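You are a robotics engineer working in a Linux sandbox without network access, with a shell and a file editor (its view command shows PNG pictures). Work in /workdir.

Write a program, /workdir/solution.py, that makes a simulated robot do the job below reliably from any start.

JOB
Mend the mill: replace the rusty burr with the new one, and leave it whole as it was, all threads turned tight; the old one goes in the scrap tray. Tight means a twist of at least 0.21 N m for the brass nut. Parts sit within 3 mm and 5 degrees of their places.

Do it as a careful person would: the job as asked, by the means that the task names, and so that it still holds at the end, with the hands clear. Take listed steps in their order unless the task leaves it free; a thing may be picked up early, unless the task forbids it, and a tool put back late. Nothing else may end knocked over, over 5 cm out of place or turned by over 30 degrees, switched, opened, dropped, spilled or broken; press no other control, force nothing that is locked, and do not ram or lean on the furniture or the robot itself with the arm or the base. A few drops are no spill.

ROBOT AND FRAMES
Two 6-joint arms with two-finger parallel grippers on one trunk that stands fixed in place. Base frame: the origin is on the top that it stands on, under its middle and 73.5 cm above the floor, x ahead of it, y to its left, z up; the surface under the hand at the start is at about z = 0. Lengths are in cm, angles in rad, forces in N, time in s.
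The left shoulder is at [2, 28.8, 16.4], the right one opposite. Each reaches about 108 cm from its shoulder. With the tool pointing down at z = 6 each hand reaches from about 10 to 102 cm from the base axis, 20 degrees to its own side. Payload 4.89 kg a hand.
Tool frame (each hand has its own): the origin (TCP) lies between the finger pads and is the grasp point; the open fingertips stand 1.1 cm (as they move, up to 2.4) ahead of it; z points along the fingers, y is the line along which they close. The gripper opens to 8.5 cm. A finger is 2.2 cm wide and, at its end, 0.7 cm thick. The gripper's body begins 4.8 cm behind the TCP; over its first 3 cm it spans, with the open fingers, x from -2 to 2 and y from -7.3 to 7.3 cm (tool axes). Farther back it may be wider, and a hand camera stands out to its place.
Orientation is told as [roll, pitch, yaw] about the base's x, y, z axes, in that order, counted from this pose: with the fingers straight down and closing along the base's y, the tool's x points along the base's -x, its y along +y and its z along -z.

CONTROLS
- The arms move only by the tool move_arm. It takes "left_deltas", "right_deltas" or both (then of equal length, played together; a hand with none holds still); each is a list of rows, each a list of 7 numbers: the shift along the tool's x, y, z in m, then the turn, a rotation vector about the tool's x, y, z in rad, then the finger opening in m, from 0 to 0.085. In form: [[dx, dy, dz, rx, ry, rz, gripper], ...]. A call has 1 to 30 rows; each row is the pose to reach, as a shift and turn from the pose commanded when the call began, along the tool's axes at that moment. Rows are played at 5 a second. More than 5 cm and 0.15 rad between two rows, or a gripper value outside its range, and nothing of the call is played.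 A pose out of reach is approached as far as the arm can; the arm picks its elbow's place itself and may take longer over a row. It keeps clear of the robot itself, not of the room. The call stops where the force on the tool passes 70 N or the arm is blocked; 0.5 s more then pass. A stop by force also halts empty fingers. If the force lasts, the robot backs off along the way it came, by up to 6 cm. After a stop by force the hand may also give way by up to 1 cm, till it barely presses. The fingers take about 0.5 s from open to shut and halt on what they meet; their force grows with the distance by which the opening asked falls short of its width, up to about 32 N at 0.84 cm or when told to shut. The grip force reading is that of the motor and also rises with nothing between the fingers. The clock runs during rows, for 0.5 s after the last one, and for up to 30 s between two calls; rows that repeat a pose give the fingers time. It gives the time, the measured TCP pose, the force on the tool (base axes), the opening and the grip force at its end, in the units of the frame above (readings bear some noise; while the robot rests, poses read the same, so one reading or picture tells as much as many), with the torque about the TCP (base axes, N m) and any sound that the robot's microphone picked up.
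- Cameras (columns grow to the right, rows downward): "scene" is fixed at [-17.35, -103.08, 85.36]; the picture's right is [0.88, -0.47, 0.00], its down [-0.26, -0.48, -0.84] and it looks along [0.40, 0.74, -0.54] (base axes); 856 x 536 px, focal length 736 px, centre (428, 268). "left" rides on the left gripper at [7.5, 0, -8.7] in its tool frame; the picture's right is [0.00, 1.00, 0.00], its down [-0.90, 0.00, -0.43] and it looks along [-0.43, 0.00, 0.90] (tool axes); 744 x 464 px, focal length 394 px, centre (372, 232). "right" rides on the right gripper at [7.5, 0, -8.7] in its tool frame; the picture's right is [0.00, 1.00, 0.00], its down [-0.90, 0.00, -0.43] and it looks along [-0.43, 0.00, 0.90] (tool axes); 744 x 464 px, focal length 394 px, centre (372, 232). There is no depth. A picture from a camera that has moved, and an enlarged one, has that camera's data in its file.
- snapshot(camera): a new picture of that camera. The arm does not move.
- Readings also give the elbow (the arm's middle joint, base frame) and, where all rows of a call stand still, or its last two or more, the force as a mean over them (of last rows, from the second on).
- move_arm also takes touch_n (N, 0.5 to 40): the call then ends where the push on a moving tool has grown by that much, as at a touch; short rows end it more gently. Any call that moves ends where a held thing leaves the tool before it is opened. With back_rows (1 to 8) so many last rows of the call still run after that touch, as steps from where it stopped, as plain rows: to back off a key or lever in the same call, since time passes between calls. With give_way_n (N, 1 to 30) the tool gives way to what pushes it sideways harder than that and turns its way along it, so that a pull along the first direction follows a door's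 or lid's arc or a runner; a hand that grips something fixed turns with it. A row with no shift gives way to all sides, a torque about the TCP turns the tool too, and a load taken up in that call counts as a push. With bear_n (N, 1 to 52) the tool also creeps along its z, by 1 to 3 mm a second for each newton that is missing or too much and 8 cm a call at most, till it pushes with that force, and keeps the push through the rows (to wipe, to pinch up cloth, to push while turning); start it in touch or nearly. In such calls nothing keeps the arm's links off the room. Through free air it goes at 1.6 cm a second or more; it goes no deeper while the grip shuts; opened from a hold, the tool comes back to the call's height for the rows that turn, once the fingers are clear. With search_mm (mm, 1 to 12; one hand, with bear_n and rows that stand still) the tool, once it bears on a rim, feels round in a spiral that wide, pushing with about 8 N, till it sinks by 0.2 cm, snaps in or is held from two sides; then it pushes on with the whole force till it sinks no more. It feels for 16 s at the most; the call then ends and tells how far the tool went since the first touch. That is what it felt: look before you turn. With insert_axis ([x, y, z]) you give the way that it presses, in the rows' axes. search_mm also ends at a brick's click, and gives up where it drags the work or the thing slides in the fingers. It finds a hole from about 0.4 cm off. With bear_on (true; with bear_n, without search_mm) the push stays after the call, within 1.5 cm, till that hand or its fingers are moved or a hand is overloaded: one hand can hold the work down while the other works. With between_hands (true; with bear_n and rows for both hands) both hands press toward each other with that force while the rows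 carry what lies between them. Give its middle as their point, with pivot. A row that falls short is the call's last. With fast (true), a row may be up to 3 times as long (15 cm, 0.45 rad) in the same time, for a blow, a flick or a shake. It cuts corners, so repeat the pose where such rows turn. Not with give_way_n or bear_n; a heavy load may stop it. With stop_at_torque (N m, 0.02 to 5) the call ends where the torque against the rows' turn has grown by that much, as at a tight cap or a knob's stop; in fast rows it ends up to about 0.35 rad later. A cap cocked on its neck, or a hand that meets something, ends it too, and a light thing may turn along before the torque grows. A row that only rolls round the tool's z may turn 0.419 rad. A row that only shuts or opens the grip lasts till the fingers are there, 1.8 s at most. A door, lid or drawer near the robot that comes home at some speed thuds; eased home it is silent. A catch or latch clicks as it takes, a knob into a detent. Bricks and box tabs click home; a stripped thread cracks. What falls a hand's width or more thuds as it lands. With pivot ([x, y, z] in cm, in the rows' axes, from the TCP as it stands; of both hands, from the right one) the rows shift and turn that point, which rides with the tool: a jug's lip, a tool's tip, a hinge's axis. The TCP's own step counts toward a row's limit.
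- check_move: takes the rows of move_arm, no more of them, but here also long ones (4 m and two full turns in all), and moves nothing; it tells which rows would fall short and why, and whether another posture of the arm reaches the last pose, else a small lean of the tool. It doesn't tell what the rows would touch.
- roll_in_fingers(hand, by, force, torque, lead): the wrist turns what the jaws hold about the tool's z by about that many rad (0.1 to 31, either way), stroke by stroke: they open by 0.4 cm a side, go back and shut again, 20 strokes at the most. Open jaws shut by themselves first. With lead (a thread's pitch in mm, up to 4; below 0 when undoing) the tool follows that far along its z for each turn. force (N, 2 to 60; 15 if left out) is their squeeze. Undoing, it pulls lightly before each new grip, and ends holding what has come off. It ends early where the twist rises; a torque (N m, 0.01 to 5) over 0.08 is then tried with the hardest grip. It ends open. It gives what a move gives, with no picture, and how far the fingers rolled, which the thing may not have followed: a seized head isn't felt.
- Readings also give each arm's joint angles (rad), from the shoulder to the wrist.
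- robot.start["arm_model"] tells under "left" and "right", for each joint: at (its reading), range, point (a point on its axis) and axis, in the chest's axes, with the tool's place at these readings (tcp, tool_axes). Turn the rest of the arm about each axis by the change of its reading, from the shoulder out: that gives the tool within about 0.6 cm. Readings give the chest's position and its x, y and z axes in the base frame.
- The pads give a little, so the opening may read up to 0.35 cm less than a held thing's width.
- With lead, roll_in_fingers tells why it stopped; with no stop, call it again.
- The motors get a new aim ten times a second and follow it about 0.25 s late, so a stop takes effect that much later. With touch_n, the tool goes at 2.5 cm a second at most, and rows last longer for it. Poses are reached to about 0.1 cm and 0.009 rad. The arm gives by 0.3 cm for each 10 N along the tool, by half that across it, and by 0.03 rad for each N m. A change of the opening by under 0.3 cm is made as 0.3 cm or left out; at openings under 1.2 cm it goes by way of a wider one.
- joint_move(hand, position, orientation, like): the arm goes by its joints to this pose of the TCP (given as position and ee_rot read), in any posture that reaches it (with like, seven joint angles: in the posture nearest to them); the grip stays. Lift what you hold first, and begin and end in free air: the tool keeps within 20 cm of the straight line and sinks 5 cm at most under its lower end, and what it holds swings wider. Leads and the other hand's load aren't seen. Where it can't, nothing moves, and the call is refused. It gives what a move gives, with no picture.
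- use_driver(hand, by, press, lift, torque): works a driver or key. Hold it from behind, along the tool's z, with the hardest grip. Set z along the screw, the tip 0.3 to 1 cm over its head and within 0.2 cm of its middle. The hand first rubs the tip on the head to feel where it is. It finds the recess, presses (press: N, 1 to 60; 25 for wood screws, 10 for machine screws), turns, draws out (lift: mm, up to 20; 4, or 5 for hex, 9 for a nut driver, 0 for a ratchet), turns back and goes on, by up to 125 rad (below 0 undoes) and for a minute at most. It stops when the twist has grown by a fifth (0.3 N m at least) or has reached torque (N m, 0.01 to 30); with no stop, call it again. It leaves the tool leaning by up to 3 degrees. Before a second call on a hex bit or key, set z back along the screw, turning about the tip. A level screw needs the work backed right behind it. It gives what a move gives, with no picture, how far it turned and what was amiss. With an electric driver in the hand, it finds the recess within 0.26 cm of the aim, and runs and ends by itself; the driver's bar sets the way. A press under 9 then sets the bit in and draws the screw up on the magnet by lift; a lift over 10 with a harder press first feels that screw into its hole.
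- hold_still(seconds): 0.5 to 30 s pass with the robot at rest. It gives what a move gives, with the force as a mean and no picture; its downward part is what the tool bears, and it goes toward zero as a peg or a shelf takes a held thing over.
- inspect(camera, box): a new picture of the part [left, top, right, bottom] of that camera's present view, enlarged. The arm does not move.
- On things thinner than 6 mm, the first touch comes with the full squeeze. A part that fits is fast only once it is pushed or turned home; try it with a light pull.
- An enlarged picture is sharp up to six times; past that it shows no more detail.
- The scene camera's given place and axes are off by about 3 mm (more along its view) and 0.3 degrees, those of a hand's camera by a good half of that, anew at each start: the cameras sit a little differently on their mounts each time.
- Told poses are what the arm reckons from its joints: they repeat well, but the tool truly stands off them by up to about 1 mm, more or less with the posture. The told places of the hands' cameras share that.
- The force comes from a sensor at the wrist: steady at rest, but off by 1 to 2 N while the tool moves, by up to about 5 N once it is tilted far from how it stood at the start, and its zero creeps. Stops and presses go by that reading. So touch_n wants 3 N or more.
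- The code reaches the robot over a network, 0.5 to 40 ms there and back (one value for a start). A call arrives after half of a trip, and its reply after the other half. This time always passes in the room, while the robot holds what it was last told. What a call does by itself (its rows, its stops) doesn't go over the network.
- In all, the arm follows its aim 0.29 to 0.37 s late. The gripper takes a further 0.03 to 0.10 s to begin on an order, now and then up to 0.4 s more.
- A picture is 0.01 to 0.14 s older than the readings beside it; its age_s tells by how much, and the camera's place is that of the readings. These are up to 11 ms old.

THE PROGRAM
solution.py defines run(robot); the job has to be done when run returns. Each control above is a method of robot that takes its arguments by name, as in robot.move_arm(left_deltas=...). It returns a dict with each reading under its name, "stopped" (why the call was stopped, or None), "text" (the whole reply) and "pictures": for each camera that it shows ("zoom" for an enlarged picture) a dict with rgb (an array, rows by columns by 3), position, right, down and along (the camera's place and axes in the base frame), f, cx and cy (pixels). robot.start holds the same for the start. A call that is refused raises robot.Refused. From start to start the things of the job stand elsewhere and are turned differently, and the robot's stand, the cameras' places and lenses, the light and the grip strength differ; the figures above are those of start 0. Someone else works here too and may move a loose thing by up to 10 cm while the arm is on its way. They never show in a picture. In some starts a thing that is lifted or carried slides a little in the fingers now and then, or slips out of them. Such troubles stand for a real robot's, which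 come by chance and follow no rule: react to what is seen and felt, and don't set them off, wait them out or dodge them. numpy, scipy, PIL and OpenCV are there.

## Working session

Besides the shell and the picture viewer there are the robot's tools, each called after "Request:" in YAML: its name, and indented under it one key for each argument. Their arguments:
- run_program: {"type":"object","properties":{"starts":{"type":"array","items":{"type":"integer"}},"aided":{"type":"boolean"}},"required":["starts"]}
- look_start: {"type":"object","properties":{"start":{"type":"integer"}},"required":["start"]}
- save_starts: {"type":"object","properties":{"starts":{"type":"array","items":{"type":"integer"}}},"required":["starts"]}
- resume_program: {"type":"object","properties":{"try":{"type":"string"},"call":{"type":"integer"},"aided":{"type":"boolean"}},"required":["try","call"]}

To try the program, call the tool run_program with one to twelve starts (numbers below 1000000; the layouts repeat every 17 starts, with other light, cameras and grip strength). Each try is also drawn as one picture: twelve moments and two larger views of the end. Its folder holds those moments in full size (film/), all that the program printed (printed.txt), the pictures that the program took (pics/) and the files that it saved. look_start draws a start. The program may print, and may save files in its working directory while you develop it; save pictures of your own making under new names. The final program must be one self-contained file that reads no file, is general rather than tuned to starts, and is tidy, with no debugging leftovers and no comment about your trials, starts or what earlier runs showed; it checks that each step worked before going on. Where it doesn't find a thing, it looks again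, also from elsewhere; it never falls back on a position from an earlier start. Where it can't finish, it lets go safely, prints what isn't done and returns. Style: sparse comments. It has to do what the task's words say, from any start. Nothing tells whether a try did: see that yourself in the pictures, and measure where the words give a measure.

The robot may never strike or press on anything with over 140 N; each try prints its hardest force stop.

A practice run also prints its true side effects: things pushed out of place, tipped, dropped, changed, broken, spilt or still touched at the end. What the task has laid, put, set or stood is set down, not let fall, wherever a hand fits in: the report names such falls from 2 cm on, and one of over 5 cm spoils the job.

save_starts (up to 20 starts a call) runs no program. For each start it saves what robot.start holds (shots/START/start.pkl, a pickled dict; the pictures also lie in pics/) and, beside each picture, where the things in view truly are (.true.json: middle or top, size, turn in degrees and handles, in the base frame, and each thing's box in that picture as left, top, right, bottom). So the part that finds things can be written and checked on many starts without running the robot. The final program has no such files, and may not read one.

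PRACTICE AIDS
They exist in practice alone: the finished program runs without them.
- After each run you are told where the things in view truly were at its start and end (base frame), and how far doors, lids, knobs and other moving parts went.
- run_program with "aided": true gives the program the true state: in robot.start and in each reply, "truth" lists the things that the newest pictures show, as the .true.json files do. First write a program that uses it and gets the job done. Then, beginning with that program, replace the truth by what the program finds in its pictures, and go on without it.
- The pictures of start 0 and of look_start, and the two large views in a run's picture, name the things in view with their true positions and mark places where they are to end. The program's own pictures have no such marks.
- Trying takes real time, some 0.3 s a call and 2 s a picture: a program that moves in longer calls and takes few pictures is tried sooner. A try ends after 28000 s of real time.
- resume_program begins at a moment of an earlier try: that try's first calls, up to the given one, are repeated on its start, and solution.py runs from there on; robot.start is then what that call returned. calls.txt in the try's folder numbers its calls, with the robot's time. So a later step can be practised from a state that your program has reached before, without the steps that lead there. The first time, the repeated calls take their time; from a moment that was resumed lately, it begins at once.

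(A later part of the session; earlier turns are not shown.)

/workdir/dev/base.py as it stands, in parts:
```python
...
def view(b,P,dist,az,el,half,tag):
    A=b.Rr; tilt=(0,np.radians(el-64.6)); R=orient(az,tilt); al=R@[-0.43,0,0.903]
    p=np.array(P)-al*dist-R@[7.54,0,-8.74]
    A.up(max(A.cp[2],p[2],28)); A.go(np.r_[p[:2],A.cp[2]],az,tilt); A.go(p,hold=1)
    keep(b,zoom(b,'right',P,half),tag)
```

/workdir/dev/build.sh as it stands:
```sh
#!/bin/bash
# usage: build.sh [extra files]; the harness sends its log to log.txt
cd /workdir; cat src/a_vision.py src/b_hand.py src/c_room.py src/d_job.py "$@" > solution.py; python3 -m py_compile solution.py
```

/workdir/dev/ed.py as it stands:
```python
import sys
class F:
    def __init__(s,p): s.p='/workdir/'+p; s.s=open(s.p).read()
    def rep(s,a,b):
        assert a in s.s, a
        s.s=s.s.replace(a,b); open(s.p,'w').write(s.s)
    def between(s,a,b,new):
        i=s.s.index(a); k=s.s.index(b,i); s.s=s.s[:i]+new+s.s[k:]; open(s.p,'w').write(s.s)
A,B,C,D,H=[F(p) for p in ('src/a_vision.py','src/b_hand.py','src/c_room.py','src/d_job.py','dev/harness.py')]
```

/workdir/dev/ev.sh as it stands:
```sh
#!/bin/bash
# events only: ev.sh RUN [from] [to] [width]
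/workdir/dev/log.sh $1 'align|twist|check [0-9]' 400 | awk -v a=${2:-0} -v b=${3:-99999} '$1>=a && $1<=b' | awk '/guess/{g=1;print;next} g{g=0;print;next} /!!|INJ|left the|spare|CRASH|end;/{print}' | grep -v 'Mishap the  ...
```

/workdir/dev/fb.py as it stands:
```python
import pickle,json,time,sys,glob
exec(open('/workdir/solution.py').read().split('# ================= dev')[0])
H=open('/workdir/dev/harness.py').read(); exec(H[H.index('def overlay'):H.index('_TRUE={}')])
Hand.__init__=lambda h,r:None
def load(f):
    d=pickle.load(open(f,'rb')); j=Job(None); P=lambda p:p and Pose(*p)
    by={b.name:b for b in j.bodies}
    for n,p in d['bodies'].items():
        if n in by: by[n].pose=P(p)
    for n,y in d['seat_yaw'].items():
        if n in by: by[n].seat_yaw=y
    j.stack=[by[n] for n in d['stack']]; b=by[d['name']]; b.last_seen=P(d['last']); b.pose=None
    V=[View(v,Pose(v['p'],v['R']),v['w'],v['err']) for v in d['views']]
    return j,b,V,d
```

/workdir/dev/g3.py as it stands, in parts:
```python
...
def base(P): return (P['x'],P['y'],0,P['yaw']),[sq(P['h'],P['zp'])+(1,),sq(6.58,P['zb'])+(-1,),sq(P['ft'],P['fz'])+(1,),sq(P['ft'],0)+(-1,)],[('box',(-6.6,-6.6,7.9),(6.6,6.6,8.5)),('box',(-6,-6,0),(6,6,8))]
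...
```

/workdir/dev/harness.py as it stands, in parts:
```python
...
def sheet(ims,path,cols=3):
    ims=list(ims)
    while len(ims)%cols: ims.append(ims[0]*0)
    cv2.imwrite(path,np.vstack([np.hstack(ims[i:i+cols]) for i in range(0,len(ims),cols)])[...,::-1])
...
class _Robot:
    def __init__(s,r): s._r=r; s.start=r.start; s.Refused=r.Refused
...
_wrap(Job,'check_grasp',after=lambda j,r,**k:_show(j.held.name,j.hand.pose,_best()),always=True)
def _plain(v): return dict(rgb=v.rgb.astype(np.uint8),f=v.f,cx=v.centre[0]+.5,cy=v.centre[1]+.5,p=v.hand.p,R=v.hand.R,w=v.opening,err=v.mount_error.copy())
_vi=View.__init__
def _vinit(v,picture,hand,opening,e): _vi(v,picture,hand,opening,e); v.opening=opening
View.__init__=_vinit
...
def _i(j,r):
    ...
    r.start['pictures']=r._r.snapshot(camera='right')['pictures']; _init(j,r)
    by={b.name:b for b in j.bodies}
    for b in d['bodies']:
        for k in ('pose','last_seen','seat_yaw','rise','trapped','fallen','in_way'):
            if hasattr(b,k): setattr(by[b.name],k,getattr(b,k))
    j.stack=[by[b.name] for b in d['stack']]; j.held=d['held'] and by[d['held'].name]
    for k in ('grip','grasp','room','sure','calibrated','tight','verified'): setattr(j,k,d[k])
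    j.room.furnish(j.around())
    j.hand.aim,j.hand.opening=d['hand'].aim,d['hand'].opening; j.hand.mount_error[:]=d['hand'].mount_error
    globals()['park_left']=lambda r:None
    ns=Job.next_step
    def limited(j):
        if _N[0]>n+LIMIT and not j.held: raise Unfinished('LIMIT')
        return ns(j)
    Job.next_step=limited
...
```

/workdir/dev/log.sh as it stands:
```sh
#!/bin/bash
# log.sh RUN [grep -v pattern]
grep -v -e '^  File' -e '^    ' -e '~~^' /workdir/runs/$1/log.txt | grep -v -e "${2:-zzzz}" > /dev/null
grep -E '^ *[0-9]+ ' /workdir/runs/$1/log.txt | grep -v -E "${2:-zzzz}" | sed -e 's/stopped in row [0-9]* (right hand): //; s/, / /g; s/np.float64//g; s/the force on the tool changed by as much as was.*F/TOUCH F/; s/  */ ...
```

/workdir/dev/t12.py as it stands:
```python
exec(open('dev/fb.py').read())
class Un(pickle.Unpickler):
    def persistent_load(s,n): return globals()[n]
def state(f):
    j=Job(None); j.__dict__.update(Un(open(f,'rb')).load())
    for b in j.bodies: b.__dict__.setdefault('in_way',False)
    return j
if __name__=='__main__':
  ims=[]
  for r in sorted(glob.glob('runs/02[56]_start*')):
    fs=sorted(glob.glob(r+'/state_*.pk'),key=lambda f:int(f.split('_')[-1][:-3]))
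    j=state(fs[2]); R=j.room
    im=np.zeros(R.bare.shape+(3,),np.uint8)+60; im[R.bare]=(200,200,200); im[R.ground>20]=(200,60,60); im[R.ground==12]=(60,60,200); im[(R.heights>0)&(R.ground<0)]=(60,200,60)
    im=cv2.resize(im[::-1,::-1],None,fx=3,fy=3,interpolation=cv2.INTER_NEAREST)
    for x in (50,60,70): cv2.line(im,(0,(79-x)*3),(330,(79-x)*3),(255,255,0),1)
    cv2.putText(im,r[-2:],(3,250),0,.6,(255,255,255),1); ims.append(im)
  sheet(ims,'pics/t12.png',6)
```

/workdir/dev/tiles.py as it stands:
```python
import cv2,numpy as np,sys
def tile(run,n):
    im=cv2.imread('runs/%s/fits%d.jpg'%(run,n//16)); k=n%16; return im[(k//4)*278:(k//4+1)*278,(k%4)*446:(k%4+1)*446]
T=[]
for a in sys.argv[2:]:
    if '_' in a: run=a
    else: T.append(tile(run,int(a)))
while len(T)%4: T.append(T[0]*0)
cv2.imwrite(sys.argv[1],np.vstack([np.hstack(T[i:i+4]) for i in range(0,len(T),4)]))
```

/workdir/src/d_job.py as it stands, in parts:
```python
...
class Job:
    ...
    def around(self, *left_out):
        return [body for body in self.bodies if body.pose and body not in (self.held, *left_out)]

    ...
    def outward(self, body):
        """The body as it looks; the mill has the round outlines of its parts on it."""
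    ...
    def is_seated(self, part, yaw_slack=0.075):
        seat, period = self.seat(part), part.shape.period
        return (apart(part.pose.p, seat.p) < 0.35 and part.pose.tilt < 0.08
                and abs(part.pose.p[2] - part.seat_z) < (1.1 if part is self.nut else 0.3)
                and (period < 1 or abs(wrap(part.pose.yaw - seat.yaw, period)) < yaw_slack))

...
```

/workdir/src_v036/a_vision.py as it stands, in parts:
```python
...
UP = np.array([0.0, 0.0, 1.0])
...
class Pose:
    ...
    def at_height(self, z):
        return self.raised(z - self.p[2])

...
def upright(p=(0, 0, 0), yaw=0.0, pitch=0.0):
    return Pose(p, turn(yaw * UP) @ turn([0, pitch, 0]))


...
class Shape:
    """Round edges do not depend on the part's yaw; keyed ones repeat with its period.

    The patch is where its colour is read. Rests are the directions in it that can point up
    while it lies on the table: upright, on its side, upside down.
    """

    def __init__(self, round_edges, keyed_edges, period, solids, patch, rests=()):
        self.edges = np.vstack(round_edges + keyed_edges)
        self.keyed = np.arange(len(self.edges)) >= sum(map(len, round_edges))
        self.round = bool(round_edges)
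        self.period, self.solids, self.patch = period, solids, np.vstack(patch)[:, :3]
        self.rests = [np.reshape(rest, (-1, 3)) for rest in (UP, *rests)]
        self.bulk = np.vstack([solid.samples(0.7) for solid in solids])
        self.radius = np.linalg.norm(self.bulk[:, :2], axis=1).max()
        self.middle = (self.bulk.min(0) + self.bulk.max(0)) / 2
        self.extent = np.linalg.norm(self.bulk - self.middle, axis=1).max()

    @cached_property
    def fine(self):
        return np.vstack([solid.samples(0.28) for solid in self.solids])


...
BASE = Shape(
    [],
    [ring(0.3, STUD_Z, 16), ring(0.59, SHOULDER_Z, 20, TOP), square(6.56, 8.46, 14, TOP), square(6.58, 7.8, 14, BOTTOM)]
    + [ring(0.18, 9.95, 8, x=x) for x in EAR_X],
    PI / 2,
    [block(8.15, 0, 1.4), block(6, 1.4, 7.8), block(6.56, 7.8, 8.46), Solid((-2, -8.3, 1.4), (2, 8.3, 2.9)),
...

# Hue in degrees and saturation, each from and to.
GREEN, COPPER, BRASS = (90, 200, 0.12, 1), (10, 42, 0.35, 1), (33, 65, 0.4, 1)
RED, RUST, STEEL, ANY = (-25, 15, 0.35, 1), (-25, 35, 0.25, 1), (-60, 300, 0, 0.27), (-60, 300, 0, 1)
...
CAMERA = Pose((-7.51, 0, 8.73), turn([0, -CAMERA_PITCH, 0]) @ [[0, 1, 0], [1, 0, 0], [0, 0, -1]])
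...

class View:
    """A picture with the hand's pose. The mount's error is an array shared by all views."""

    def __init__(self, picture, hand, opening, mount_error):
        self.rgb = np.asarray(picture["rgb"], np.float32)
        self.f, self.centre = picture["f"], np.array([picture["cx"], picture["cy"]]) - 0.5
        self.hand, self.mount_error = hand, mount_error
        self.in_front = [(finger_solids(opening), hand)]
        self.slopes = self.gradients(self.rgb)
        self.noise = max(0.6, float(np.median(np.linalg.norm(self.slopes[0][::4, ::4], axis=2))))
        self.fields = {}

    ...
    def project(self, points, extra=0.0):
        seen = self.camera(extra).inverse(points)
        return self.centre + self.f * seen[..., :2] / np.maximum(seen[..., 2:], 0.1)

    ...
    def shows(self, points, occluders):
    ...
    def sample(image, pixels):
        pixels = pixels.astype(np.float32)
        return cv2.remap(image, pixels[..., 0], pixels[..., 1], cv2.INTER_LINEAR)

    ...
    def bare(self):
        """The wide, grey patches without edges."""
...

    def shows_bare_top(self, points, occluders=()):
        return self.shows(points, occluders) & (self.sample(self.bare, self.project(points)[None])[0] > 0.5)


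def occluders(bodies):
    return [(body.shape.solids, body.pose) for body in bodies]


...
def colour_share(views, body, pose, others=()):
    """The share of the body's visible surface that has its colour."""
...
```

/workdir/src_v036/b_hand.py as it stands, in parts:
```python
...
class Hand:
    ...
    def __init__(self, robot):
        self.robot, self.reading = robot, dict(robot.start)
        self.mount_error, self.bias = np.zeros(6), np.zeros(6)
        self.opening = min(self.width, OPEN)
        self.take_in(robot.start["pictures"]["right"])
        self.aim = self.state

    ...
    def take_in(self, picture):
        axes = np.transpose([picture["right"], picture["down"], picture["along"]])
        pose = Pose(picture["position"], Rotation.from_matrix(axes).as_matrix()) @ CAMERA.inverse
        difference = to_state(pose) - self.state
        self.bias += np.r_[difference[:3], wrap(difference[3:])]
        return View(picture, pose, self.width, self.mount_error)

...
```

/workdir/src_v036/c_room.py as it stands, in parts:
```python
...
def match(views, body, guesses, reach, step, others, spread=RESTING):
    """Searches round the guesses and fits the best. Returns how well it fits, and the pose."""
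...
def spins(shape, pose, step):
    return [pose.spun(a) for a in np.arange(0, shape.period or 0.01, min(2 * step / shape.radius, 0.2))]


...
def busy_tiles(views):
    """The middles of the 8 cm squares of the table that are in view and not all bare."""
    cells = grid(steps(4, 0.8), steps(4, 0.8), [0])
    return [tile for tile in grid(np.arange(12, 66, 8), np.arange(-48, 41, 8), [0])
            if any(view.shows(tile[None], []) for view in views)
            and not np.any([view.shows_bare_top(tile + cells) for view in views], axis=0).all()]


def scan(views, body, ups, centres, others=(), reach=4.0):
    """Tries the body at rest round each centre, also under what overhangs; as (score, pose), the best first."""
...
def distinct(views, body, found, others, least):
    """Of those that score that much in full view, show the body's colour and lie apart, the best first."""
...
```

```bash
cd /workdir; cat runs/036_start87/log.txt | cut -c1-1100; for s in 77 81 89; do echo "--- $s"; dev/ev.sh 036_start$s 0 99999 125 | grep -v ' guess .* ok' | awk 'NR<=22 || /end;/'; done
```

```text
   1  == survey t=0 
   7  !! survey AttributeError 'NoneType' object has no attribute 'p'
   7  == withdraw t=9 
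   9  CRASH ile "solution.py", line 1786, in g /     try: r=f(self,*a,**k) /            ~^^^^^^^^^^^^^ /   File "solution.py", line 1694, in work /     step[0](*step[1:]) /     ~~~~~~~^^^^^^^^^^^ /   File "solution.py", line 1786, in g /     try: r=f(self,*a,**k) /            ~^^^^^^^^^^^^^ /   File "solution.py", line 1176, in survey /     self.settle(body, pose) /     ~~~~~~~~~~~^^^^^^^^^^^^ /   File "solution.py", line 1127, in settle /     if body is not self.tray and self.is_seated(body): /                                  ~~~~~~~~~~~~~~^^^^^^ /   File "solution.py", line 1105, in is_seated /     seat, period = self.seat(part), part.shape.period /                    ~~~~~~~~~^^^^^^ /   File "solution.py", line 1061, in seat /     return upright(self.base.pose.p * (1, 1, 0) + (part.seat_z + part.rise) * UP, self.base.pose.yaw + part.seat_yaw) /                    ^^^^^^^^^^^^^^^^ / AttributeError: 'NoneType' object has no attribute 'p' / 
   9  end; tight False t=24 real 61 s, cpu 13 s
--- 77
 176 INJECTED drop of new burr at [30.0 -7.8 24.5]
 198 new burr q0.74 [31.61 -18.58 2.14] y178.2 t100.3 TRUE [31.5 -18.5] y15.0 t100 z-2.4 #28
 199 spare grip [1.21 0.00 5.04] w 2.98 tilt in part 60 world 43 rest 3.2 t0 z0.0
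 247 INJECTED drop of hopper at [25.3 10.4 27.3]
 290 hopper q0.63 [17.83 27.95 3.71] y179.2 t179.7 TRUE [17.8 28.0] y149.0 t180 z0.0 #41
 296 !! choose_grip the hopper cannot be taken hold of
 299 !! recover a pose is out of reach
 309 !! choose_grip the hopper cannot be taken hold of
     46  312 !! recover a pose is out of reach
 447 !! work Unfinished a pose is out of reach
 449 end; tight False t=650 real 692 s cpu 72 s
--- 81
 137 INJECTED drop of hopper at [37.6 0.1 23.6]
 160 hopper q0.92 [38.40 1.09 4.57] y110.6 t15.1 TRUE [38.3 1.1] y-10.0 t15 z-0.6 #18
 189 INJECTED drop of rusty burr at [35.5 1.4 17.7]
 212 rusty burr q0.84 [31.69 -2.28 4.47] y118.7 t70.4 TRUE [31.6 -2.3] y4.0 t71 z-1.3 #26
 213 spare grip [-0.13 0.49 5.77] w 2.98 tilt in part 89 world 37 rest 0.1 t100 z-0.0
 229 !! set_down the rusty burr is not where it was
 251 rusty burr q0.79 [34.12 -7.48 2.54] y29.3 t100.3 TRUE [34.0 -7.4] y-170.0 t100 z-2.1 #31
 283 INJECTED drop of hopper at [36.7 -7.4 17.3]
 306 hopper q0.93 [25.45 -9.99 5.20] y74.6 t33.9 TRUE [25.4 -10.0] y77.0 t34 z-1.7 #40
 559 end; tight True t=938 real 1138 s cpu 99 s
--- 89
 86 INJECTED drop of brass nut at [36.0 -10.0 7.3]
 109 brass nut q0.63 [36.04 -9.98 -0.01] y18.7 t0.0 TRUE [36.0 -9.9] y53.0 t0 z0.0 #3
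 156 INJECTED drop of hopper at [47.5 -31.1 13.6]
 179 hopper q0.89 [47.23 -29.86 -0.01] y47.4 t0.0 TRUE [47.2 -29.8] y-132.0 t0 z0.0 #17
 209 INJECTED drop of new burr at [25.1 -2.7 13.7]
 232 new burr q0.80 [25.14 -4.91 -0.00] y114.0 t0.0 TRUE [25.1 -4.8] y24.0 t0 z0.0 #26
 281 !! check_resting the crank is not where it was
 303 crank q0.81 [40.48 -30.15 -0.01] y-164.0 t0.0 TRUE [35.9 -31.4] y-164.0 t0 z0.0 #40
 520 end; tight True t=885 real 1002 s cpu 64 s
```

```bash
cd /workdir; ls runs/036_start87/pics; cat > dev/t23.py <<'E'
exec(open('dev/fb.py').read())
from PIL import Image
def views_of(run,n=3):
    V=[]
    for f in sorted(glob.glob('runs/%s/pics/*_right.json'%run))[1:1+n]:
        d=json.load(open(f)); rgb=np.array(Image.open(f[:-5]+'.png').convert('RGB'))
        axes=np.transpose([d['right'],d['down'],d['along']])
        pose=Pose(d['position'],Rotation.from_matrix(axes).as_matrix())@CAMERA.inverse
        V.append(View(dict(rgb=rgb,f=d['f'],cx=d['cx'],cy=d['cy']),pose,8.5,np.zeros(6)))
    return V
def colours(views,body,pose,others=()):
    points, hiding = pose(body.shape.patch), [(body.shape.solids, pose), *occluders(others)]
    c=np.vstack([view.sample(view.rgb, view.project(points)[None])[0][view.shows(points, hiding)] for view in views])
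    h,s,v=cv2.cvtColor(c[None]/255,cv2.COLOR_RGB2HSV)[0].T
    return np.percentile(h,[20,50,80]).round(),np.percentile(s,[20,50,80]).round(2),np.percentile(v,[50]).round(2)
if __name__=='__main__':
    V=views_of(sys.argv[1]); j=Job(None); s=j.outward(j.base)
    found=scan(V,s,[UP],busy_tiles(V))
    for sc,p in found[:4]: print(round(sc,2),p.p.round(1),round(np.degrees(p.yaw)),colour_share(V,s,p),colours(V,s,p))
    for g in distinct(V,s,found,[],.2)[:3]: r=match(V,s,spins(BASE,g.at_height(0),.2),.8,.2,[]); print(r[0],r[1].p,colour_share(V,s,r[1]))
    sheet([cv2.resize(v.rgb.astype(np.uint8),(558,348)) for v in V],'/tmp/a.jpg')
E
python3 dev/t23.py 036_start87
```

```text
000_left.json
000_left.png
000_right.json
000_right.png
000_scene.json
000_scene.png
004_right.json
004_right.png
006_right.json
006_right.png
008_right.json
008_right.png
0.53 [26.6  6.6  0. ] 0 0.12727272727272726 (array([46., 67., 84.]), array([0.21, 0.26, 0.32]), array([0.25]))
0.52 [26.6  6.6  0. ] 7 0.1111111111111111 (array([30., 63., 81.]), array([0.21, 0.27, 0.51]), array([0.26]))
0.52 [26.6  6.6  0. ] 82 0.1206896551724138 (array([31., 64., 83.]), array([0.22, 0.27, 0.47]), array([0.26]))
0.5 [26.6  6.6  0. ] 75 0.13114754098360656 (array([23., 50., 81.]), array([0.22, 0.34, 0.62]), array([0.26]))
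```

View /tmp/a.jpg

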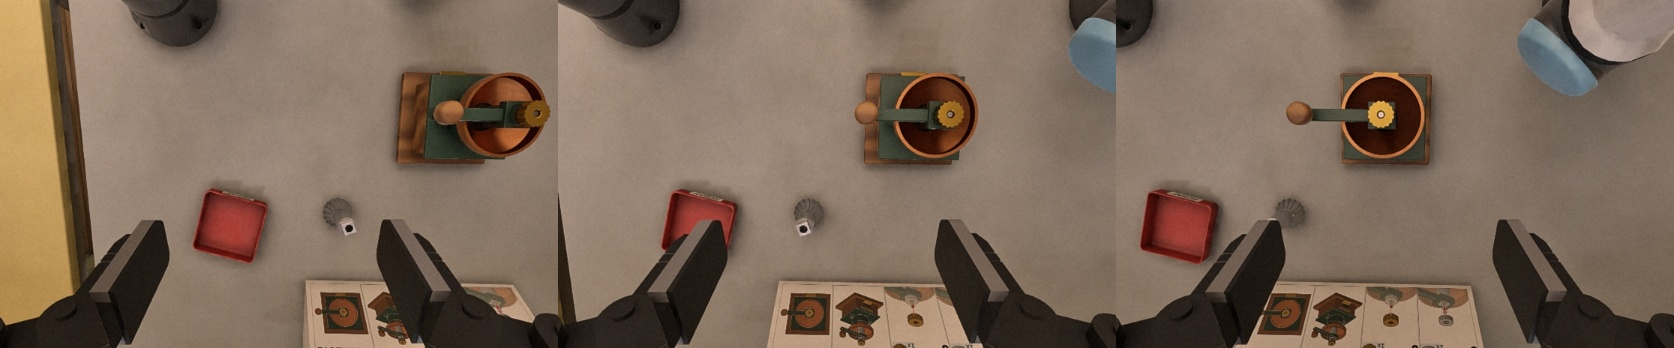

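```bash
cd /workdir; cat > dev/t24.py <<'E'
__name__='x'
exec(open('dev/t12.py').read()); exec(open('dev/t23.py').read().split('\n',1)[1])
runs={}
for r in sorted(glob.glob('runs/0[23]*_start*')):
    if glob.glob(r+'/state_19.pk') and glob.glob(r+'/pics/008_right.png'): runs[int(r.split('start')[1])]=r
out=[]
for s,r in sorted(runs.items()):
    try: j=state(r+'/state_19.pk')
    except Exception as e: continue
    V=views_of(r[5:],7); S=np.array(Image.open(r+'/pics/000_right.png').convert('RGB')).reshape(-1,3)
    w=np.median(np.vstack([v.rgb.reshape(-1,3) for v in V[:3]]),0); w0=np.median(S,0)
    row=dict(s=s,w=w,w0=w0)
    for b in (j.base,j.tray,j.new_burr,j.hopper,j.crank,j.nut):
        pts,hid=b.pose(b.shape.patch),[(b.shape.solids,b.pose),*occluders(j.around(b))]
        row[b.name]=np.vstack([v.sample(v.rgb,v.project(pts)[None])[0][v.shows(pts,hid)] for v in V])
    out.append(row)
pickle.dump(out,open('/tmp/col.pkl','wb'))
E
python3 dev/t24.py; cat > dev/t25.py <<'E'
import pickle,numpy as np,cv2
R=pickle.load(open('/tmp/col.pkl','rb')); print(len(R))
W=np.array([r['w']/r['w'].mean() for r in R]); W0=np.array([r['w0']/r['w0'].mean() for r in R])
print('cast',W.min(0).round(2),W.max(0).round(2),'start-vs-survey',np.abs(W-W0).max(0).round(3),'level',min(r['w'].mean() for r in R),max(r['w'].mean() for r in R),'min/max',(W.min(1)/W.max(1)).min())
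for n in ('mill','scrap tray','new burr','hopper','crank','brass nut'):
  for wb in (0,1):
    H=[];S=[]
    for r,w in zip(R,W0):
        h,s,v=cv2.cvtColor((r[n]/(w if wb else 1)/255).astype(np.float32)[None],cv2.COLOR_RGB2HSV)[0].T
        H.append(np.median((h+60)%360-60)); S.append(np.median(s))
    print(n,wb,'hue',np.percentile(H,[0,5,50,95,100]).round(),'sat',np.percentile(S,[0,5,50,95,100]).round(2))
E
python3 dev/t25.py
```

```text
75
cast [0.94 1.01 0.9 ] [1.08 1.05 1.03] start-vs-survey [0.042 0.046 0.075] level 106.0 163.66667 min/max 0.8384615
mill 0 hue [ 99. 112. 142. 159. 164.] sat [0.19 0.19 0.23 0.26 0.3 ]
mill 1 hue [153. 156. 165. 187. 192.] sat [0.19 0.2  0.23 0.25 0.26]
scrap tray 0 hue [-2. -1.  2.  5.  6.] sat [0.46 0.49 0.53 0.59 0.61]
scrap tray 1 hue [-9. -8. -3. -1. -0.] sat [0.49 0.5  0.52 0.55 0.58]
new burr 0 hue [ 33.  39.  87. 197. 205.] sat [0.01 0.03 0.05 0.12 0.13]
new burr 1 hue [219. 224. 236. 245. 249.] sat [0.03 0.05 0.08 0.13 0.14]
hopper 0 hue [26. 26. 28. 30. 31.] sat [0.47 0.49 0.54 0.61 0.64]
hopper 1 hue [18. 21. 24. 26. 27.] sat [0.4  0.45 0.5  0.55 0.59]
crank 0 hue [101. 121. 146. 160. 166.] sat [0.18 0.19 0.23 0.26 0.29]
crank 1 hue [155. 160. 169. 192. 196.] sat [0.17 0.19 0.23 0.27 0.28]
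brass nut 0 hue [39. 41. 45. 48. 50.] sat [0.58 0.6  0.64 0.7  0.73]
brass nut 1 hue [41. 41. 43. 44. 45.] sat [0.55 0.57 0.61 0.66 0.68]
```

```bash
cd /workdir; cat > dev/t26.py <<'E'
__name__='x'
exec(open('dev/t12.py').read()); exec(open('dev/t23.py').read().split('\n',1)[1])
R=pickle.load(open('/tmp/col.pkl','rb'))
def tint(s):
    f=sorted(glob.glob('runs/0*_start%d/pics/000_right.png'%s))[0]
    v=View(dict(rgb=np.array(Image.open(f).convert('RGB')),f=394,cx=372,cy=232),Pose(),8.5,np.zeros(6))
    w=np.median(v.rgb[v.bare>0],0); return w/w.mean(),v.bare.mean()
T=[tint(r['s']) for r in R]; print('bare share',min(t[1] for t in T),'diff',np.abs([t[0]-r['w']/r['w'].mean() for t,r in zip(T,R)]).max(0))
for n in ('mill','scrap tray','new burr','hopper','crank','brass nut'):
    H=[];S=[]
    for r,t in zip(R,T):
        h,s,v=cv2.cvtColor((r[n]/t[0]/255).astype(np.float32)[None],cv2.COLOR_RGB2HSV)[0].T
        H.append(np.percentile((h+60)%360-60,[30,70])); S.append(np.percentile(s,[30,70]))
    print(n,'hue',np.min(H).round(),np.max(H).round(),'sat',np.min(S).round(2),np.max(S).round(2))
t=tint(87)[0]; print(t); V=views_of('036_start87')
for v in V: v.rgb/=t
j=Job(None); print(colours(V,j.outward(j.base),upright((26.5,6.7,0),0)))
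E
python3 dev/t26.py
```

```text
bare share 0.30943814 diff [0.01654983 0.01541567 0.02281046]
mill hue 134.0 167.0 sat 0.16 0.29
scrap tray hue -3.0 2.0 sat 0.48 0.61
new burr hue -29.0 261.0 sat 0.01 0.12
hopper hue 20.0 30.0 sat 0.34 0.71
crank hue 144.0 176.0 sat 0.15 0.27
brass nut hue 39.0 47.0 sat 0.52 0.76
[1.1563343 0.9946092 0.8490566]
(array([ 47., 145., 156.]), array([0.15, 0.21, 0.29]), array([0.26]))
```

```bash
cd /workdir; cat > /tmp/e.py <<'E'
exec(open('dev/ed.py').read())
A.between("    @cached_property\n    def bare(self):","    def shows_bare_top",'''    def plain_patches(self):
        """The wide patches without edges, as masks, the widest first."""
        steepness = np.linalg.norm(np.dstack(self.slopes), axis=2)
        smooth = cv2.erode(np.uint8(steepness < max(5.0, 4 * self.noise)), np.ones((3, 3)))
        _, labels = cv2.connectedComponents(smooth, connectivity=4)
        sizes = np.bincount(labels.ravel())[1:]
        return [labels == i + 1 for i in np.argsort(-sizes) if sizes[i] > 0.03 * labels.size]

    def table_tint(self):
        colours = [np.median(self.rgb[patch], axis=0) for patch in self.plain_patches()]
        return next((colour / colour.mean() for colour in colours if is_grey(colour, 0.55)), np.ones(3))

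    @cached_property
    def bare(self):
        patches = [patch for patch in self.plain_patches() if is_grey(self.rgb[patch].mean(0), 0.78)]
        return np.float32(sum(patches, np.zeros(self.rgb.shape[:2])))

''')
A.rep("class View:","""def is_grey(colour, evenness):
    return colour.min() > max(50, evenness * colour.max())


class View:""")
A.rep('''    def __init__(self, picture, hand, opening, mount_error):
        self.rgb = np.asarray(picture["rgb"], np.float32)''','''    def __init__(self, picture, hand, opening, mount_error, tint=1.0):
        self.rgb = np.float32(picture["rgb"] / tint)''')
A.rep("GREEN, COPPER, BRASS = (90, 200, 0.12, 1), (10, 42, 0.35, 1), (33, 65, 0.4, 1)","GREEN, COPPER, BRASS = (90, 215, 0.09, 1), (8, 38, 0.3, 1), (33, 62, 0.36, 1)")
A.rep("# Hue in degrees and saturation, each from and to.","# Hue in degrees and saturation, each from and to, with the table taken for grey.")
B.rep("""        self.mount_error, self.bias = np.zeros(6), np.zeros(6)
""","""        self.mount_error, self.bias, self.tint = np.zeros(6), np.zeros(6), np.ones(3)
""")
B.rep("""        self.take_in(robot.start["pictures"]["right"])
""","""        self.tint = self.take_in(robot.start["pictures"]["right"]).table_tint()
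""")
B.rep("return View(picture, pose, self.width, self.mount_error)","return View(picture, pose, self.width, self.mount_error, self.tint)")
D.rep("        if body is not self.tray and self.is_seated(body):","        if body is not self.tray and self.base.pose and self.is_seated(body):")
H.rep("def _vinit(v,picture,hand,opening,e): _vi(v,picture,hand,opening,e)","def _vinit(v,picture,hand,opening,e,*t): _vi(v,picture,hand,opening,e,*t)")
H.rep("rgb=v.rgb.astype(np.uint8)","rgb=v.rgb.clip(0,255).astype(np.uint8)")
H.rep("j.hand.mount_error[:]=d['hand'].mount_error","j.hand.mount_error[:]=d['hand'].mount_error; j.hand.tint=getattr(d['hand'],'tint',j.hand.tint)")
E
python3 /tmp/e.py; dev/build.sh dev/harness.py; ls shots | wc -l
```

```text
17
```

Request:
save_starts:
  starts: [1000,1001,1002,1003,1004,1005,1006,1007,1008,1009,1010,1011,1012,1013,1014,1015,1016,1017,1018,1019]

```text
shots/1000: start.pkl, pics/000_scene.true.json, pics/000_right.true.json, pics/000_left.true.json
shots/1001: start.pkl, pics/000_scene.true.json, pics/000_right.true.json, pics/000_left.true.json
shots/1002: start.pkl, pics/000_scene.true.json, pics/000_right.true.json, pics/000_left.true.json
shots/1003: start.pkl, pics/000_scene.true.json, pics/000_right.true.json, pics/000_left.true.json
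shots/1004: start.pkl, pics/000_scene.true.json, pics/000_right.true.json, pics/000_left.true.json
shots/1005: start.pkl, pics/000_scene.true.json, pics/000_right.true.json, pics/000_left.true.json
shots/1006: start.pkl, pics/000_scene.true.json, pics/000_right.true.json, pics/000_left.true.json
shots/1007: start.pkl, pics/000_scene.true.json, pics/000_right.true.json, pics/000_left.true.json
shots/1008: start.pkl, pics/000_scene.true.json, pics/000_right.true.json, pics/000_left.true.json
shots/1009: start.pkl, pics/000_scene.true.json, pics/000_right.true.json, pics/000_left.true.json
shots/1010: start.pkl, pics/000_scene.true.json, pics/000_right.true.json, pics/000_left.true.json
shots/1011: start.pkl, pics/000_scene.true.json, pics/000_right.true.json, pics/000_left.true.json
shots/1012: start.pkl, pics/000_scene.true.json, pics/000_right.true.json, pics/000_left.true.json
shots/1013: start.pkl, pics/000_scene.true.json, pics/000_right.true.json, pics/000_left.true.json
shots/1014: start.pkl, pics/000_scene.true.json, pics/000_right.true.json, pics/000_left.true.json
shots/1015: start.pkl, pics/000_scene.true.json, pics/000_right.true.json, pics/000_left.true.json
shots/1016: start.pkl, pics/000_scene.true.json, pics/000_right.true.json, pics/000_left.true.json
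shots/1017: start.pkl, pics/000_scene.true.json, pics/000_right.true.json, pics/000_left.true.json
shots/1018: start.pkl, pics/000_scene.true.json, pics/000_right.true.json, pics/000_left.true.json
shots/1019: start.pkl, pics/000_scene.true.json, pics/000_right.true.json, pics/000_left.true.json
```

Request:
save_starts:
  starts: [2000,2001,2002,2003,2004,2005,2006,2007,2008,2009,2010,2011,2012,2013,2014,2015,2016,2017,2018,2019]

```text
shots/2000: start.pkl, pics/000_scene.true.json, pics/000_right.true.json, pics/000_left.true.json
shots/2001: start.pkl, pics/000_scene.true.json, pics/000_right.true.json, pics/000_left.true.json
shots/2002: start.pkl, pics/000_scene.true.json, pics/000_right.true.json, pics/000_left.true.json
shots/2003: start.pkl, pics/000_scene.true.json, pics/000_right.true.json, pics/000_left.true.json
shots/2004: start.pkl, pics/000_scene.true.json, pics/000_right.true.json, pics/000_left.true.json
shots/2005: start.pkl, pics/000_scene.true.json, pics/000_right.true.json, pics/000_left.true.json
shots/2006: start.pkl, pics/000_scene.true.json, pics/000_right.true.json, pics/000_left.true.json
shots/2007: start.pkl, pics/000_scene.true.json, pics/000_right.true.json, pics/000_left.true.json
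shots/2008: start.pkl, pics/000_scene.true.json, pics/000_right.true.json, pics/000_left.true.json
shots/2009: start.pkl, pics/000_scene.true.json, pics/000_right.true.json, pics/000_left.true.json
shots/2010: start.pkl, pics/000_scene.true.json, pics/000_right.true.json, pics/000_left.true.json
shots/2011: start.pkl, pics/000_scene.true.json, pics/000_right.true.json, pics/000_left.true.json
shots/2012: start.pkl, pics/000_scene.true.json, pics/000_right.true.json, pics/000_left.true.json
shots/2013: start.pkl, pics/000_scene.true.json, pics/000_right.true.json, pics/000_left.true.json
shots/2014: start.pkl, pics/000_scene.true.json, pics/000_right.true.json, pics/000_left.true.json
shots/2015: start.pkl, pics/000_scene.true.json, pics/000_right.true.json, pics/000_left.true.json
shots/2016: start.pkl, pics/000_scene.true.json, pics/000_right.true.json, pics/000_left.true.json
shots/2017: start.pkl, pics/000_scene.true.json, pics/000_right.true.json, pics/000_left.true.json
shots/2018: start.pkl, pics/000_scene.true.json, pics/000_right.true.json, pics/000_left.true.json
shots/2019: start.pkl, pics/000_scene.true.json, pics/000_right.true.json, pics/000_left.true.json
```

```bash
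cd /workdir; cat > dev/t27.py <<'E'
exec(open('dev/fb.py').read())
from PIL import Image
fs={int(f.split('/')[1].split('start')[-1]):f for f in sorted(glob.glob('runs/*/pics/000_right.png')+glob.glob('shots/*/pics/000_right.png'))}
R=[]
for s,f in fs.items():
    rgb=np.array(Image.open(f).convert('RGB')); P=dict(rgb=rgb,f=394,cx=372,cy=232)
    v=View(P,Pose(),8.5,np.zeros(6)); t=v.table_tint(); w=View(P,Pose(),8.5,np.zeros(6),t)
    R.append((s,t,np.median(v.rgb[v.plain_patches()[0]]),v.noise,w.bare.mean(),w.rgb))
print(len(R))
for k,key in (('warm',lambda r:-r[1][0]/r[1][2]),('cold',lambda r:r[1][0]/r[1][2]),('dark',lambda r:r[2]),('bright',lambda r:-r[2]),('noisy',lambda r:-r[3]),('least bare',lambda r:r[4])):
    print(k,[(r[0],r[1].round(2).tolist(),int(r[2]),round(r[3],1),round(float(r[4]),2)) for r in sorted(R,key=key)[:3]])
E
python3 dev/t27.py
```

```text
133
warm [(87, [1.159999966621399, 0.9900000095367432, 0.8500000238418579], 124, 1.1, 0.39), (53, [1.0800000429153442, 1.0099999904632568, 0.9100000262260437], 121, 1.2, 0.45), (25, [1.0700000524520874, 1.0199999809265137, 0.9100000262260437], 135, 0.7, 0.41)]
cold [(84, [0.9300000071525574, 1.0299999713897705, 1.0299999713897705], 128, 1.1, 0.49), (89, [0.9399999976158142, 1.0299999713897705, 1.0299999713897705], 131, 0.8, 0.39), (17, [0.949999988079071, 1.0399999618530273, 1.0199999809265137], 122, 0.6, 0.41)]
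dark [(85, [1.0399999618530273, 1.0199999809265137, 0.9399999976158142], 111, 0.6, 0.44), (2011, [0.9399999976158142, 1.0499999523162842, 1.0099999904632568], 111, 0.9, 0.4), (8, [0.9900000095367432, 1.0399999618530273, 0.9800000190734863], 115, 0.6, 0.32)]
bright [(26, [1.0299999713897705, 1.0199999809265137, 0.949999988079071], 183, 0.6, 0.44), (3, [1.0399999618530273, 1.0099999904632568, 0.9599999785423279], 174, 0.6, 0.44), (43, [1.0299999713897705, 1.0199999809265137, 0.949999988079071], 171, 1.1, 0.38)]
noisy [(18, [1.0199999809265137, 1.0299999713897705, 0.949999988079071], 134, 1.4, 0.34), (71, [1.0399999618530273, 1.0399999618530273, 0.9200000166893005], 128, 1.4, 0.38), (6, [1.0199999809265137, 1.0, 0.9700000286102295], 155, 1.3, 0.28)]
least bare [(2012, [1.0299999713897705, 1.0099999904632568, 0.9599999785423279], 153, 0.6, 0.26), (6, [1.0199999809265137, 1.0, 0.9700000286102295], 155, 1.3, 0.28), (1004, [1.0399999618530273, 1.0199999809265137, 0.9399999976158142], 137, 0.7, 0.29)]
```

```bash
cd /workdir; sed -i 's/mean(0), 0.78)/mean(0), 0.75)/' src/a_vision.py; F='s/the force on the tool passed its limit at/LIMIT/; s/(the readin[^[]*//'; for s in 89 92; do echo "--- $s"; dev/log.sh 036_start$s 'align' 150 | sed -e "$F" | grep -B5 -A2 LIMIT; done; echo --- 81; dev/log.sh 036_start81 'align' 150 | awk '$1>=213 && $1<=229'; echo --- 77; dev/log.sh 036_start77 'align' 210 | awk '$1>=290 && $1<=316' | grep -v 'check' | sed -e 's/right hand out of reach approached as far as the arm can//' | cut -c1-170
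```

```text
--- 89
 146 mill q0.90 [25.59 11.40 -0.00] y100.7 t0.0 TRUE [25.5 11.5] y-79.0 t0 z0.0 #14
 147 hopper q0.91 [25.59 11.41 8.50] y102.3 t0.0 TRUE [25.6 11.5] y-79.0 t0 z8.5 #15
 151 grip w 0.56 F [0.7 1.8 0.6]
 153 hopper q0.79 [25.41 11.30 23.63] y101.7 t1.2 grasp [-0.01 -5.25 -8.40] rpy[0.8 0.3 -0.7] TRUE [25.5 11.4] y-80.0 t1 z23.5 #16
 153 == lay_aside hopper t=282 
 156 stop: LIMIT 70 N ['heard: thud'] [47.76 -31.2 13.46] F [-0.7 0.4 0.7] w 1.82
 156 INJECTED drop of hopper at [47.5 -31.1 13.6]
 157 grip w 0.0 F [-0.4 0.4 0.1]
--- 92
 418 hopper q0.83 [22.05 -20.03 -0.00] y52.4 t0.0 TRUE [22.1 -20.0] y129.0 t0 z0.0 #57
 421 grip w 0.43 F [-0.4 -0.1 0.4]
 423 hopper q0.79 [21.96 -20.05 2.94] y52.8 t1.0 grasp [-0.06 -5.28 -8.39] rpy[0.8 0.5 0.6] TRUE [22.1 -20.0] y129.0 t1 z2.8 #58
 423 == lay_aside hopper t=722 try 8
 426 hopper q0.81 [18.71 -17.60 3.94] y8.8 t5.5 grasp [0.52 -5.14 -8.24] rpy[1.7 -4.1 1.7] TRUE [18.5 -17.8] y86.0 t6 z3.2 #59
 427 stop: LIMIT 78 N [17.68 -12.41 12.19] F [0.3 -0.2 -0.1] w 0.43
 427 !! set_down Mishap the arm met something
 427 == recover t=726 try 8
--- 81
 213 spare grip [-0.13 0.49 5.77] w 2.98 tilt in part 89 world 37 rest 0.1 t100 z-0.0
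 215 rusty burr q0.83 [31.71 -2.28 4.47] y-61.2 t70.4 TRUE [31.6 -2.3] y4.0 t71 z-1.3 #27
 218 grip w 3.04 F [-1.8 3.6 -0.5]
 220 rusty burr q0.83 [33.94 -1.81 7.44] y-61.0 t69.7 grasp [5.74 0.01 -0.63] rpy[89.1 15.0 -90.2] TRUE [33.9 -1.8] y4.0 t70 z1.7 #28
 223 scrap tray q0.63 [34.58 -7.87 -0.00] y89.0 t0.0 TRUE [34.6 -8.2] y178.0 t0 z0.0 #29
 225 rusty burr q0.81 [34.10 -7.37 4.53] y-151.0 t99.9 grasp [5.74 -0.01 -0.62] rpy[89.2 14.9 -90.4] TRUE [34.1 -7.4] y-173.0 t101 z0.0 #30
 227 stop: TOUCH; the [33.41 -6.72 2.92] F [0.7 0.4 -2.4] w 3.04
 229 !! set_down Mishap the rusty burr is not where it was
 229 == recover t=404 try 2
--- 77
 290 guess [17.7 29.1 2.2] t180 -> ok cpu 69
 290 hopper q0.63 [17.83 27.95 3.71] y179.2 t179.7 TRUE [17.8 28.0] y149.0 t180 z0.0 #41
 290 == mount hopper t=454 try 2
 290 == take hopper t=454 try 2
 296 !! choose_grip Mishap the hopper cannot be taken hold of
 296 == recover t=454 try 2
 299 stop: [': row 6 (row 6: the arm would meet the other arm; short by 1.1 cm and 0.0 rad)'] [27.22 26.01 24.84] F [0.1 0.4 -0.7] w 8.51
 299 !! recover Mishap a pose is out of reach
 299 == recover t=477 try 2
 302 == mount hopper t=481 try 3
 302 == take hopper t=481 try 3
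 309 !! choose_grip Mishap the hopper cannot be taken hold of
 309 == recover t=481 try 3
 312 stop: [': row 6 (row 6: the arm would meet the other arm; short by 1.0 cm and 0.0 rad)'] [27.23 26.11 25.01] F [-0.1 0.2 -0.9] w 8.51
 312 !! recover Mishap a pose is out of reach
 312 == recover t=488 try 3
 315 stop: [': row 1 (row 1: the arm would meet the other arm; short by 1.0 cm and 0.0 rad)'] [27.23 26.12 25.0] F [-0.1 0.3 -0.9] w 8.51
 315 !! recover Mishap a pose is out of reach
 315 == recover t=492 try 3
```

```bash
cd /workdir; dev/ev.sh 036_start84 0 99999 110 | grep -v ' guess .* ok' | sed -e 's/ is not where it was/ lost/' | awk 'NR<=34 || /end;/'
```

```text
 82 SLIP [33.22 8.67 26.08] F [-0.8 0.4 -0.5] w 0.0
 104 brass nut q0.80 [33.19 8.69 20.02] y-126.5 t0.1 TRUE [33.2 8.7] y-160.0 t0 z20.0 #2
 173 INJECTED drop of hopper at [35.1 15.8 26.6]
 201 hopper q0.71 [46.25 35.34 3.72] y52.0 t179.9 TRUE [46.3 35.3] y48.0 t180 z0.0 #21
 231 INJECTED drop of new burr at [35.0 1.5 28.3]
 253 new burr q0.88 [36.49 -6.21 -0.01] y0.6 t0.0 TRUE [36.5 -6.2] y-89.0 t0 z0.0 #30
 271 !! mount the new burr does not go home
 275 INJECTED drop of new burr at [42.6 -5.7 13.9]
 298 new burr q0.83 [41.90 -4.64 -0.01] y131.1 t0.0 TRUE [41.9 -4.7] y-139.0 t0 z0.0 #35
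 309 SLIP [39.21 -0.39 20.44] F [-0.4 0.0 -0.5] w 0.0
 331 new burr q0.80 [26.85 -5.73 2.05] y12.3 t100.2 TRUE [26.9 -5.7] y173.0 t100 z-2.5 #38
 332 spare grip [0.86 -1.48 5.69] w 2.98 tilt in part 104 world 16 rest 40.0 t100 z-0.2
 346 !! set_down the new burr lost
 368 new burr q0.81 [48.48 -14.07 2.07] y126.0 t98.8 TRUE [48.5 -14.1] y-17.0 t99 z-2.9 #42
 369 spare grip [0.51 -0.51 5.91] w 2.98 tilt in part 60 world 39 rest 3.2 t0 z0.0
 374 !! approach the new burr lost
 396 new burr q0.80 [48.48 -14.07 2.04] y125.0 t98.8 TRUE [48.5 -14.1] y-17.0 t99 z-2.9 #44
 397 spare grip [1.12 -0.65 5.86] w 2.98 tilt in part 60 world 41 rest 3.2 t0 z0.0
 401 !! approach the new burr lost
 423 new burr q0.81 [48.48 -14.09 2.09] y126.3 t99.0 TRUE [48.5 -14.1] y-17.0 t99 z-2.9 #46
 424 spare grip [1.11 -1.11 6.40] w 2.98 tilt in part 60 world 39 rest 3.2 t0 z0.0
 463 spare grip [-0.18 0.00 1.70] w 7.45 tilt in part 149 world 31 rest 43.2 t90 z0.0
 481 !! set_down the hopper lost
 503 hopper q0.67 [36.14 -29.87 4.13] y-167.7 t175.1 TRUE [36.2 -29.9] y92.0 t175 z-0.2 #60
 504 spare grip [-0.83 0.00 0.60] w 7.45 tilt in part 134 world 42 rest 41.8 t90 z0.0
 517 !! set_down the hopper lost
 539 hopper q0.70 [34.84 -29.05 4.16] y155.6 t175.1 TRUE [34.9 -29.1] y99.0 t175 z-0.2 #64
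 540 spare grip [0.85 -0.00 0.55] w 7.45 tilt in part 119 world 59 rest 40.8 t90 z0.0
 553 !! set_down the hopper lost
 575 hopper q0.68 [37.21 -32.98 3.67] y167.4 t180.0 TRUE [37.2 -32.9] y112.0 t178 z0.1 #68
 576 spare grip [-0.74 0.00 1.36] w 7.45 tilt in part 149 world 31 rest 43.2 t90 z0.0
 589 !! set_down the hopper lost
 611 hopper q0.68 [40.60 -24.45 3.69] y-156.4 t179.9 TRUE [40.6 -24.5] y83.0 t180 z0.0 #72
 612 spare grip [0.25 0.00 1.64] w 7.45 tilt in part 134 world 46 rest 41.8 t90 z0.0
 964 end; tight False t=1590 real 1454 s cpu 188 s
```

```bash
cd /workdir; dev/log.sh 036_start84 'align|guess|==' 150 | awk '$1>=463 && $1<=481 || $1>=504 && $1<=517|| $1>=540 && $1<=553'; python3 dev/tiles.py /tmp/a.jpg 036_start84 $(dev/log.sh 036_start84 | awk '$1>=504 && $1<=517' | grep -o '#[0-9]*' | tr -d '#') 64; echo; dev/log.sh 036_start92 'align|==' 125 | grep -E 'hopper q|spare' | awk '$1>=150 && $1<=470' | grep -v grasp | cut -c1-100 | head -24
```

```text
 463 spare grip [-0.18 0.00 1.70] w 7.45 tilt in part 149 world 31 rest 43.2 t90 z0.0
 465 hopper q0.64 [46.22 35.37 3.72] y-128.5 t179.9 TRUE [46.3 35.3] y48.0 t180 z0.0 #57
 468 grip w 7.59 F [ 0.1 -0.1 0.7]
 470 hopper q0.54 [44.89 33.97 4.48] y46.9 t178.9 grasp [-0.41 0.01 -0.36] rpy[179.8 -32.4 -179.9] TRUE [45.1 34.1] y48.0 t180 z0.6 #58
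 471 check 5 : row 2 3 4 5 (row 2: joint 3 at its end (1 is at the shoulder); short by 0.8 cm and 0.244 rad; no clear posture reaches the last pose fr
 472 check 6 : row 3 4 5 6 (row 3: joint 3 at its end (1 is at the shoulder); short by 0.6 cm and 0.209 rad; no clear posture reaches the last pose fr
 473 check 5 : row 2 3 4 5 (row 2: joint 3 at its end (1 is at the shoulder); short by 1.1 cm and 0.244 rad; no clear posture reaches the last pose fr
 474 check 6 : row 3 5 6 (row 3: joint 3 at its end (1 is at the shoulder); short by 0.5 cm and 0.14 rad; no clear posture reaches the last pose from 
 478 hopper q0.17 [36.25 -33.05 5.00] y92.5 t124.7 grasp [0.47 -0.01 -0.76] rpy[179.7 2.7 -179.8] TRUE [36.2 -29.9] y92.0 t175 z-0.1 #59
 479 stop: TOUCH; the [36.1 -29.77 7.82] F [1.7 1.2 -3.1] w 7.64
 481 !! set_down Mishap the hopper is not where it was
 504 spare grip [-0.83 0.00 0.60] w 7.45 tilt in part 134 world 42 rest 41.8 t90 z0.0
 506 hopper q0.66 [36.12 -29.90 4.13] y12.3 t175.1 TRUE [36.2 -29.9] y92.0 t175 z-0.2 #61
 509 grip w 7.64 F [1.2 0.8 0.5]
 511 hopper q0.69 [35.76 -27.19 7.15] y13.5 t175.2 grasp [-1.05 0.02 -0.18] rpy[179.9 45.8 179.7] TRUE [35.8 -27.2] y92.0 t175 z2.7 #62
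 514 hopper q0.25 [33.96 -25.92 5.51] y101.0 t107.9 grasp [-1.88 0.12 -1.40] rpy[-179.0 27.9 -179.5] TRUE [34.9 -29.1] y102.0 t173 z-0.1 #63
 515 stop: TOUCH; the [34.76 -28.96 8.91] F [-1.6 -0.8 -5.9] w 7.64
 517 !! set_down Mishap the hopper is not where it was
 540 spare grip [0.85 -0.00 0.55] w 7.45 tilt in part 119 world 59 rest 40.8 t90 z0.0
 542 hopper q0.65 [34.84 -29.07 4.17] y155.4 t175.1 TRUE [34.9 -29.1] y99.0 t175 z-0.2 #65
 545 grip w 7.64 F [1.8 0.9 1.7]
 547 hopper q0.65 [33.82 -24.27 7.10] y156.6 t175.1 grasp [-0.91 0.03 -0.49] rpy[179.4 -60.8 0.8] TRUE [33.9 -24.3] y99.0 t175 z2.8 #66
 550 hopper q0.32 [36.22 -30.17 8.53] y-68.7 t79.9 grasp [-1.32 0.04 -0.73] rpy[179.1 -70.8 1.0] TRUE [36.9 -31.8] y112.0 t158 z-0.1 #67
 551 stop: TOUCH; the [37.26 -32.86 7.42] F [-2.1 -0.9 -5.1] w 7.64
 553 !! set_down Mishap the hopper is not where it was

 162 hopper q0.88 [21.94 -19.97 -0.00] y-45.3 t0.0 TRUE [22.0 -20.0] y135.0 t0 z0.0 #18
 198 spare grip [0.82 -0.82 4.07] w 2.98 tilt in part 119 world 20 rest 0.3 t100 z-0.2
 275 hopper q0.87 [21.96 -19.97 -0.00] y-45.1 t0.0 TRUE [22.0 -20.0] y135.0 t0 z0.0 #31
 288 hopper q0.88 [22.00 -20.01 0.00] y-45.4 t0.0 TRUE [22.1 -20.0] y135.0 t0 z0.0 #34
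 295 hopper q0.87 [21.98 -20.01 0.00] y-45.8 t0.0 TRUE [22.1 -20.0] y135.0 t0 z0.0 #35
 320 hopper q0.91 [23.19 -26.80 -0.00] y7.2 t0.0 TRUE [23.3 -26.9] y126.0 t0 z0.0 #36
 323 hopper q0.83 [23.19 -26.85 -0.00] y17.2 t0.0 TRUE [23.3 -26.9] y126.0 t0 z0.0 #37
 336 hopper q0.80 [21.58 -19.80 -0.00] y-14.3 t0.0 TRUE [21.6 -19.8] y76.0 t0 z0.0 #40
 342 hopper q0.84 [21.56 -19.84 -0.00] y-1.8 t0.0 TRUE [21.6 -19.8] y76.0 t0 z0.0 #41
 355 hopper q0.85 [21.96 -20.05 -0.00] y-33.1 t0.0 TRUE [22.0 -20.1] y29.0 t0 z0.0 #44
 361 hopper q0.85 [21.97 -20.05 -0.00] y-21.2 t0.0 TRUE [22.0 -20.1] y29.0 t0 z0.0 #45
 374 hopper q0.84 [22.05 -19.93 -0.00] y36.7 t0.0 TRUE [22.1 -20.0] y74.0 t0 z0.0 #48
 380 hopper q0.84 [22.06 -19.92 -0.00] y26.6 t0.0 TRUE [22.1 -20.0] y74.0 t0 z0.0 #49
 393 hopper q0.85 [22.03 -20.02 0.00] y62.3 t0.0 TRUE [22.1 -20.1] y126.0 t0 z0.0 #52
 399 hopper q0.84 [22.03 -20.02 0.00] y49.0 t0.0 TRUE [22.1 -20.1] y126.0 t0 z0.0 #53
 412 hopper q0.84 [22.06 -20.02 -0.00] y38.6 t0.0 TRUE [22.1 -20.0] y129.0 t0 z0.0 #56
 418 hopper q0.83 [22.05 -20.03 -0.00] y52.4 t0.0 TRUE [22.1 -20.0] y129.0 t0 z0.0 #57
 454 hopper q0.91 [22.04 -17.77 -0.01] y52.5 t0.0 TRUE [22.1 -17.8] y52.0 t0 z0.0 #60
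 457 hopper q0.88 [22.06 -17.82 -0.01] y52.0 t0.0 TRUE [22.1 -17.8] y52.0 t0 z0.0 #61
 470 hopper q0.86 [19.88 -19.98 0.00] y-38.4 t0.0 TRUE [20.0 -20.0] y-38.0 t0 z0.0 #64
```

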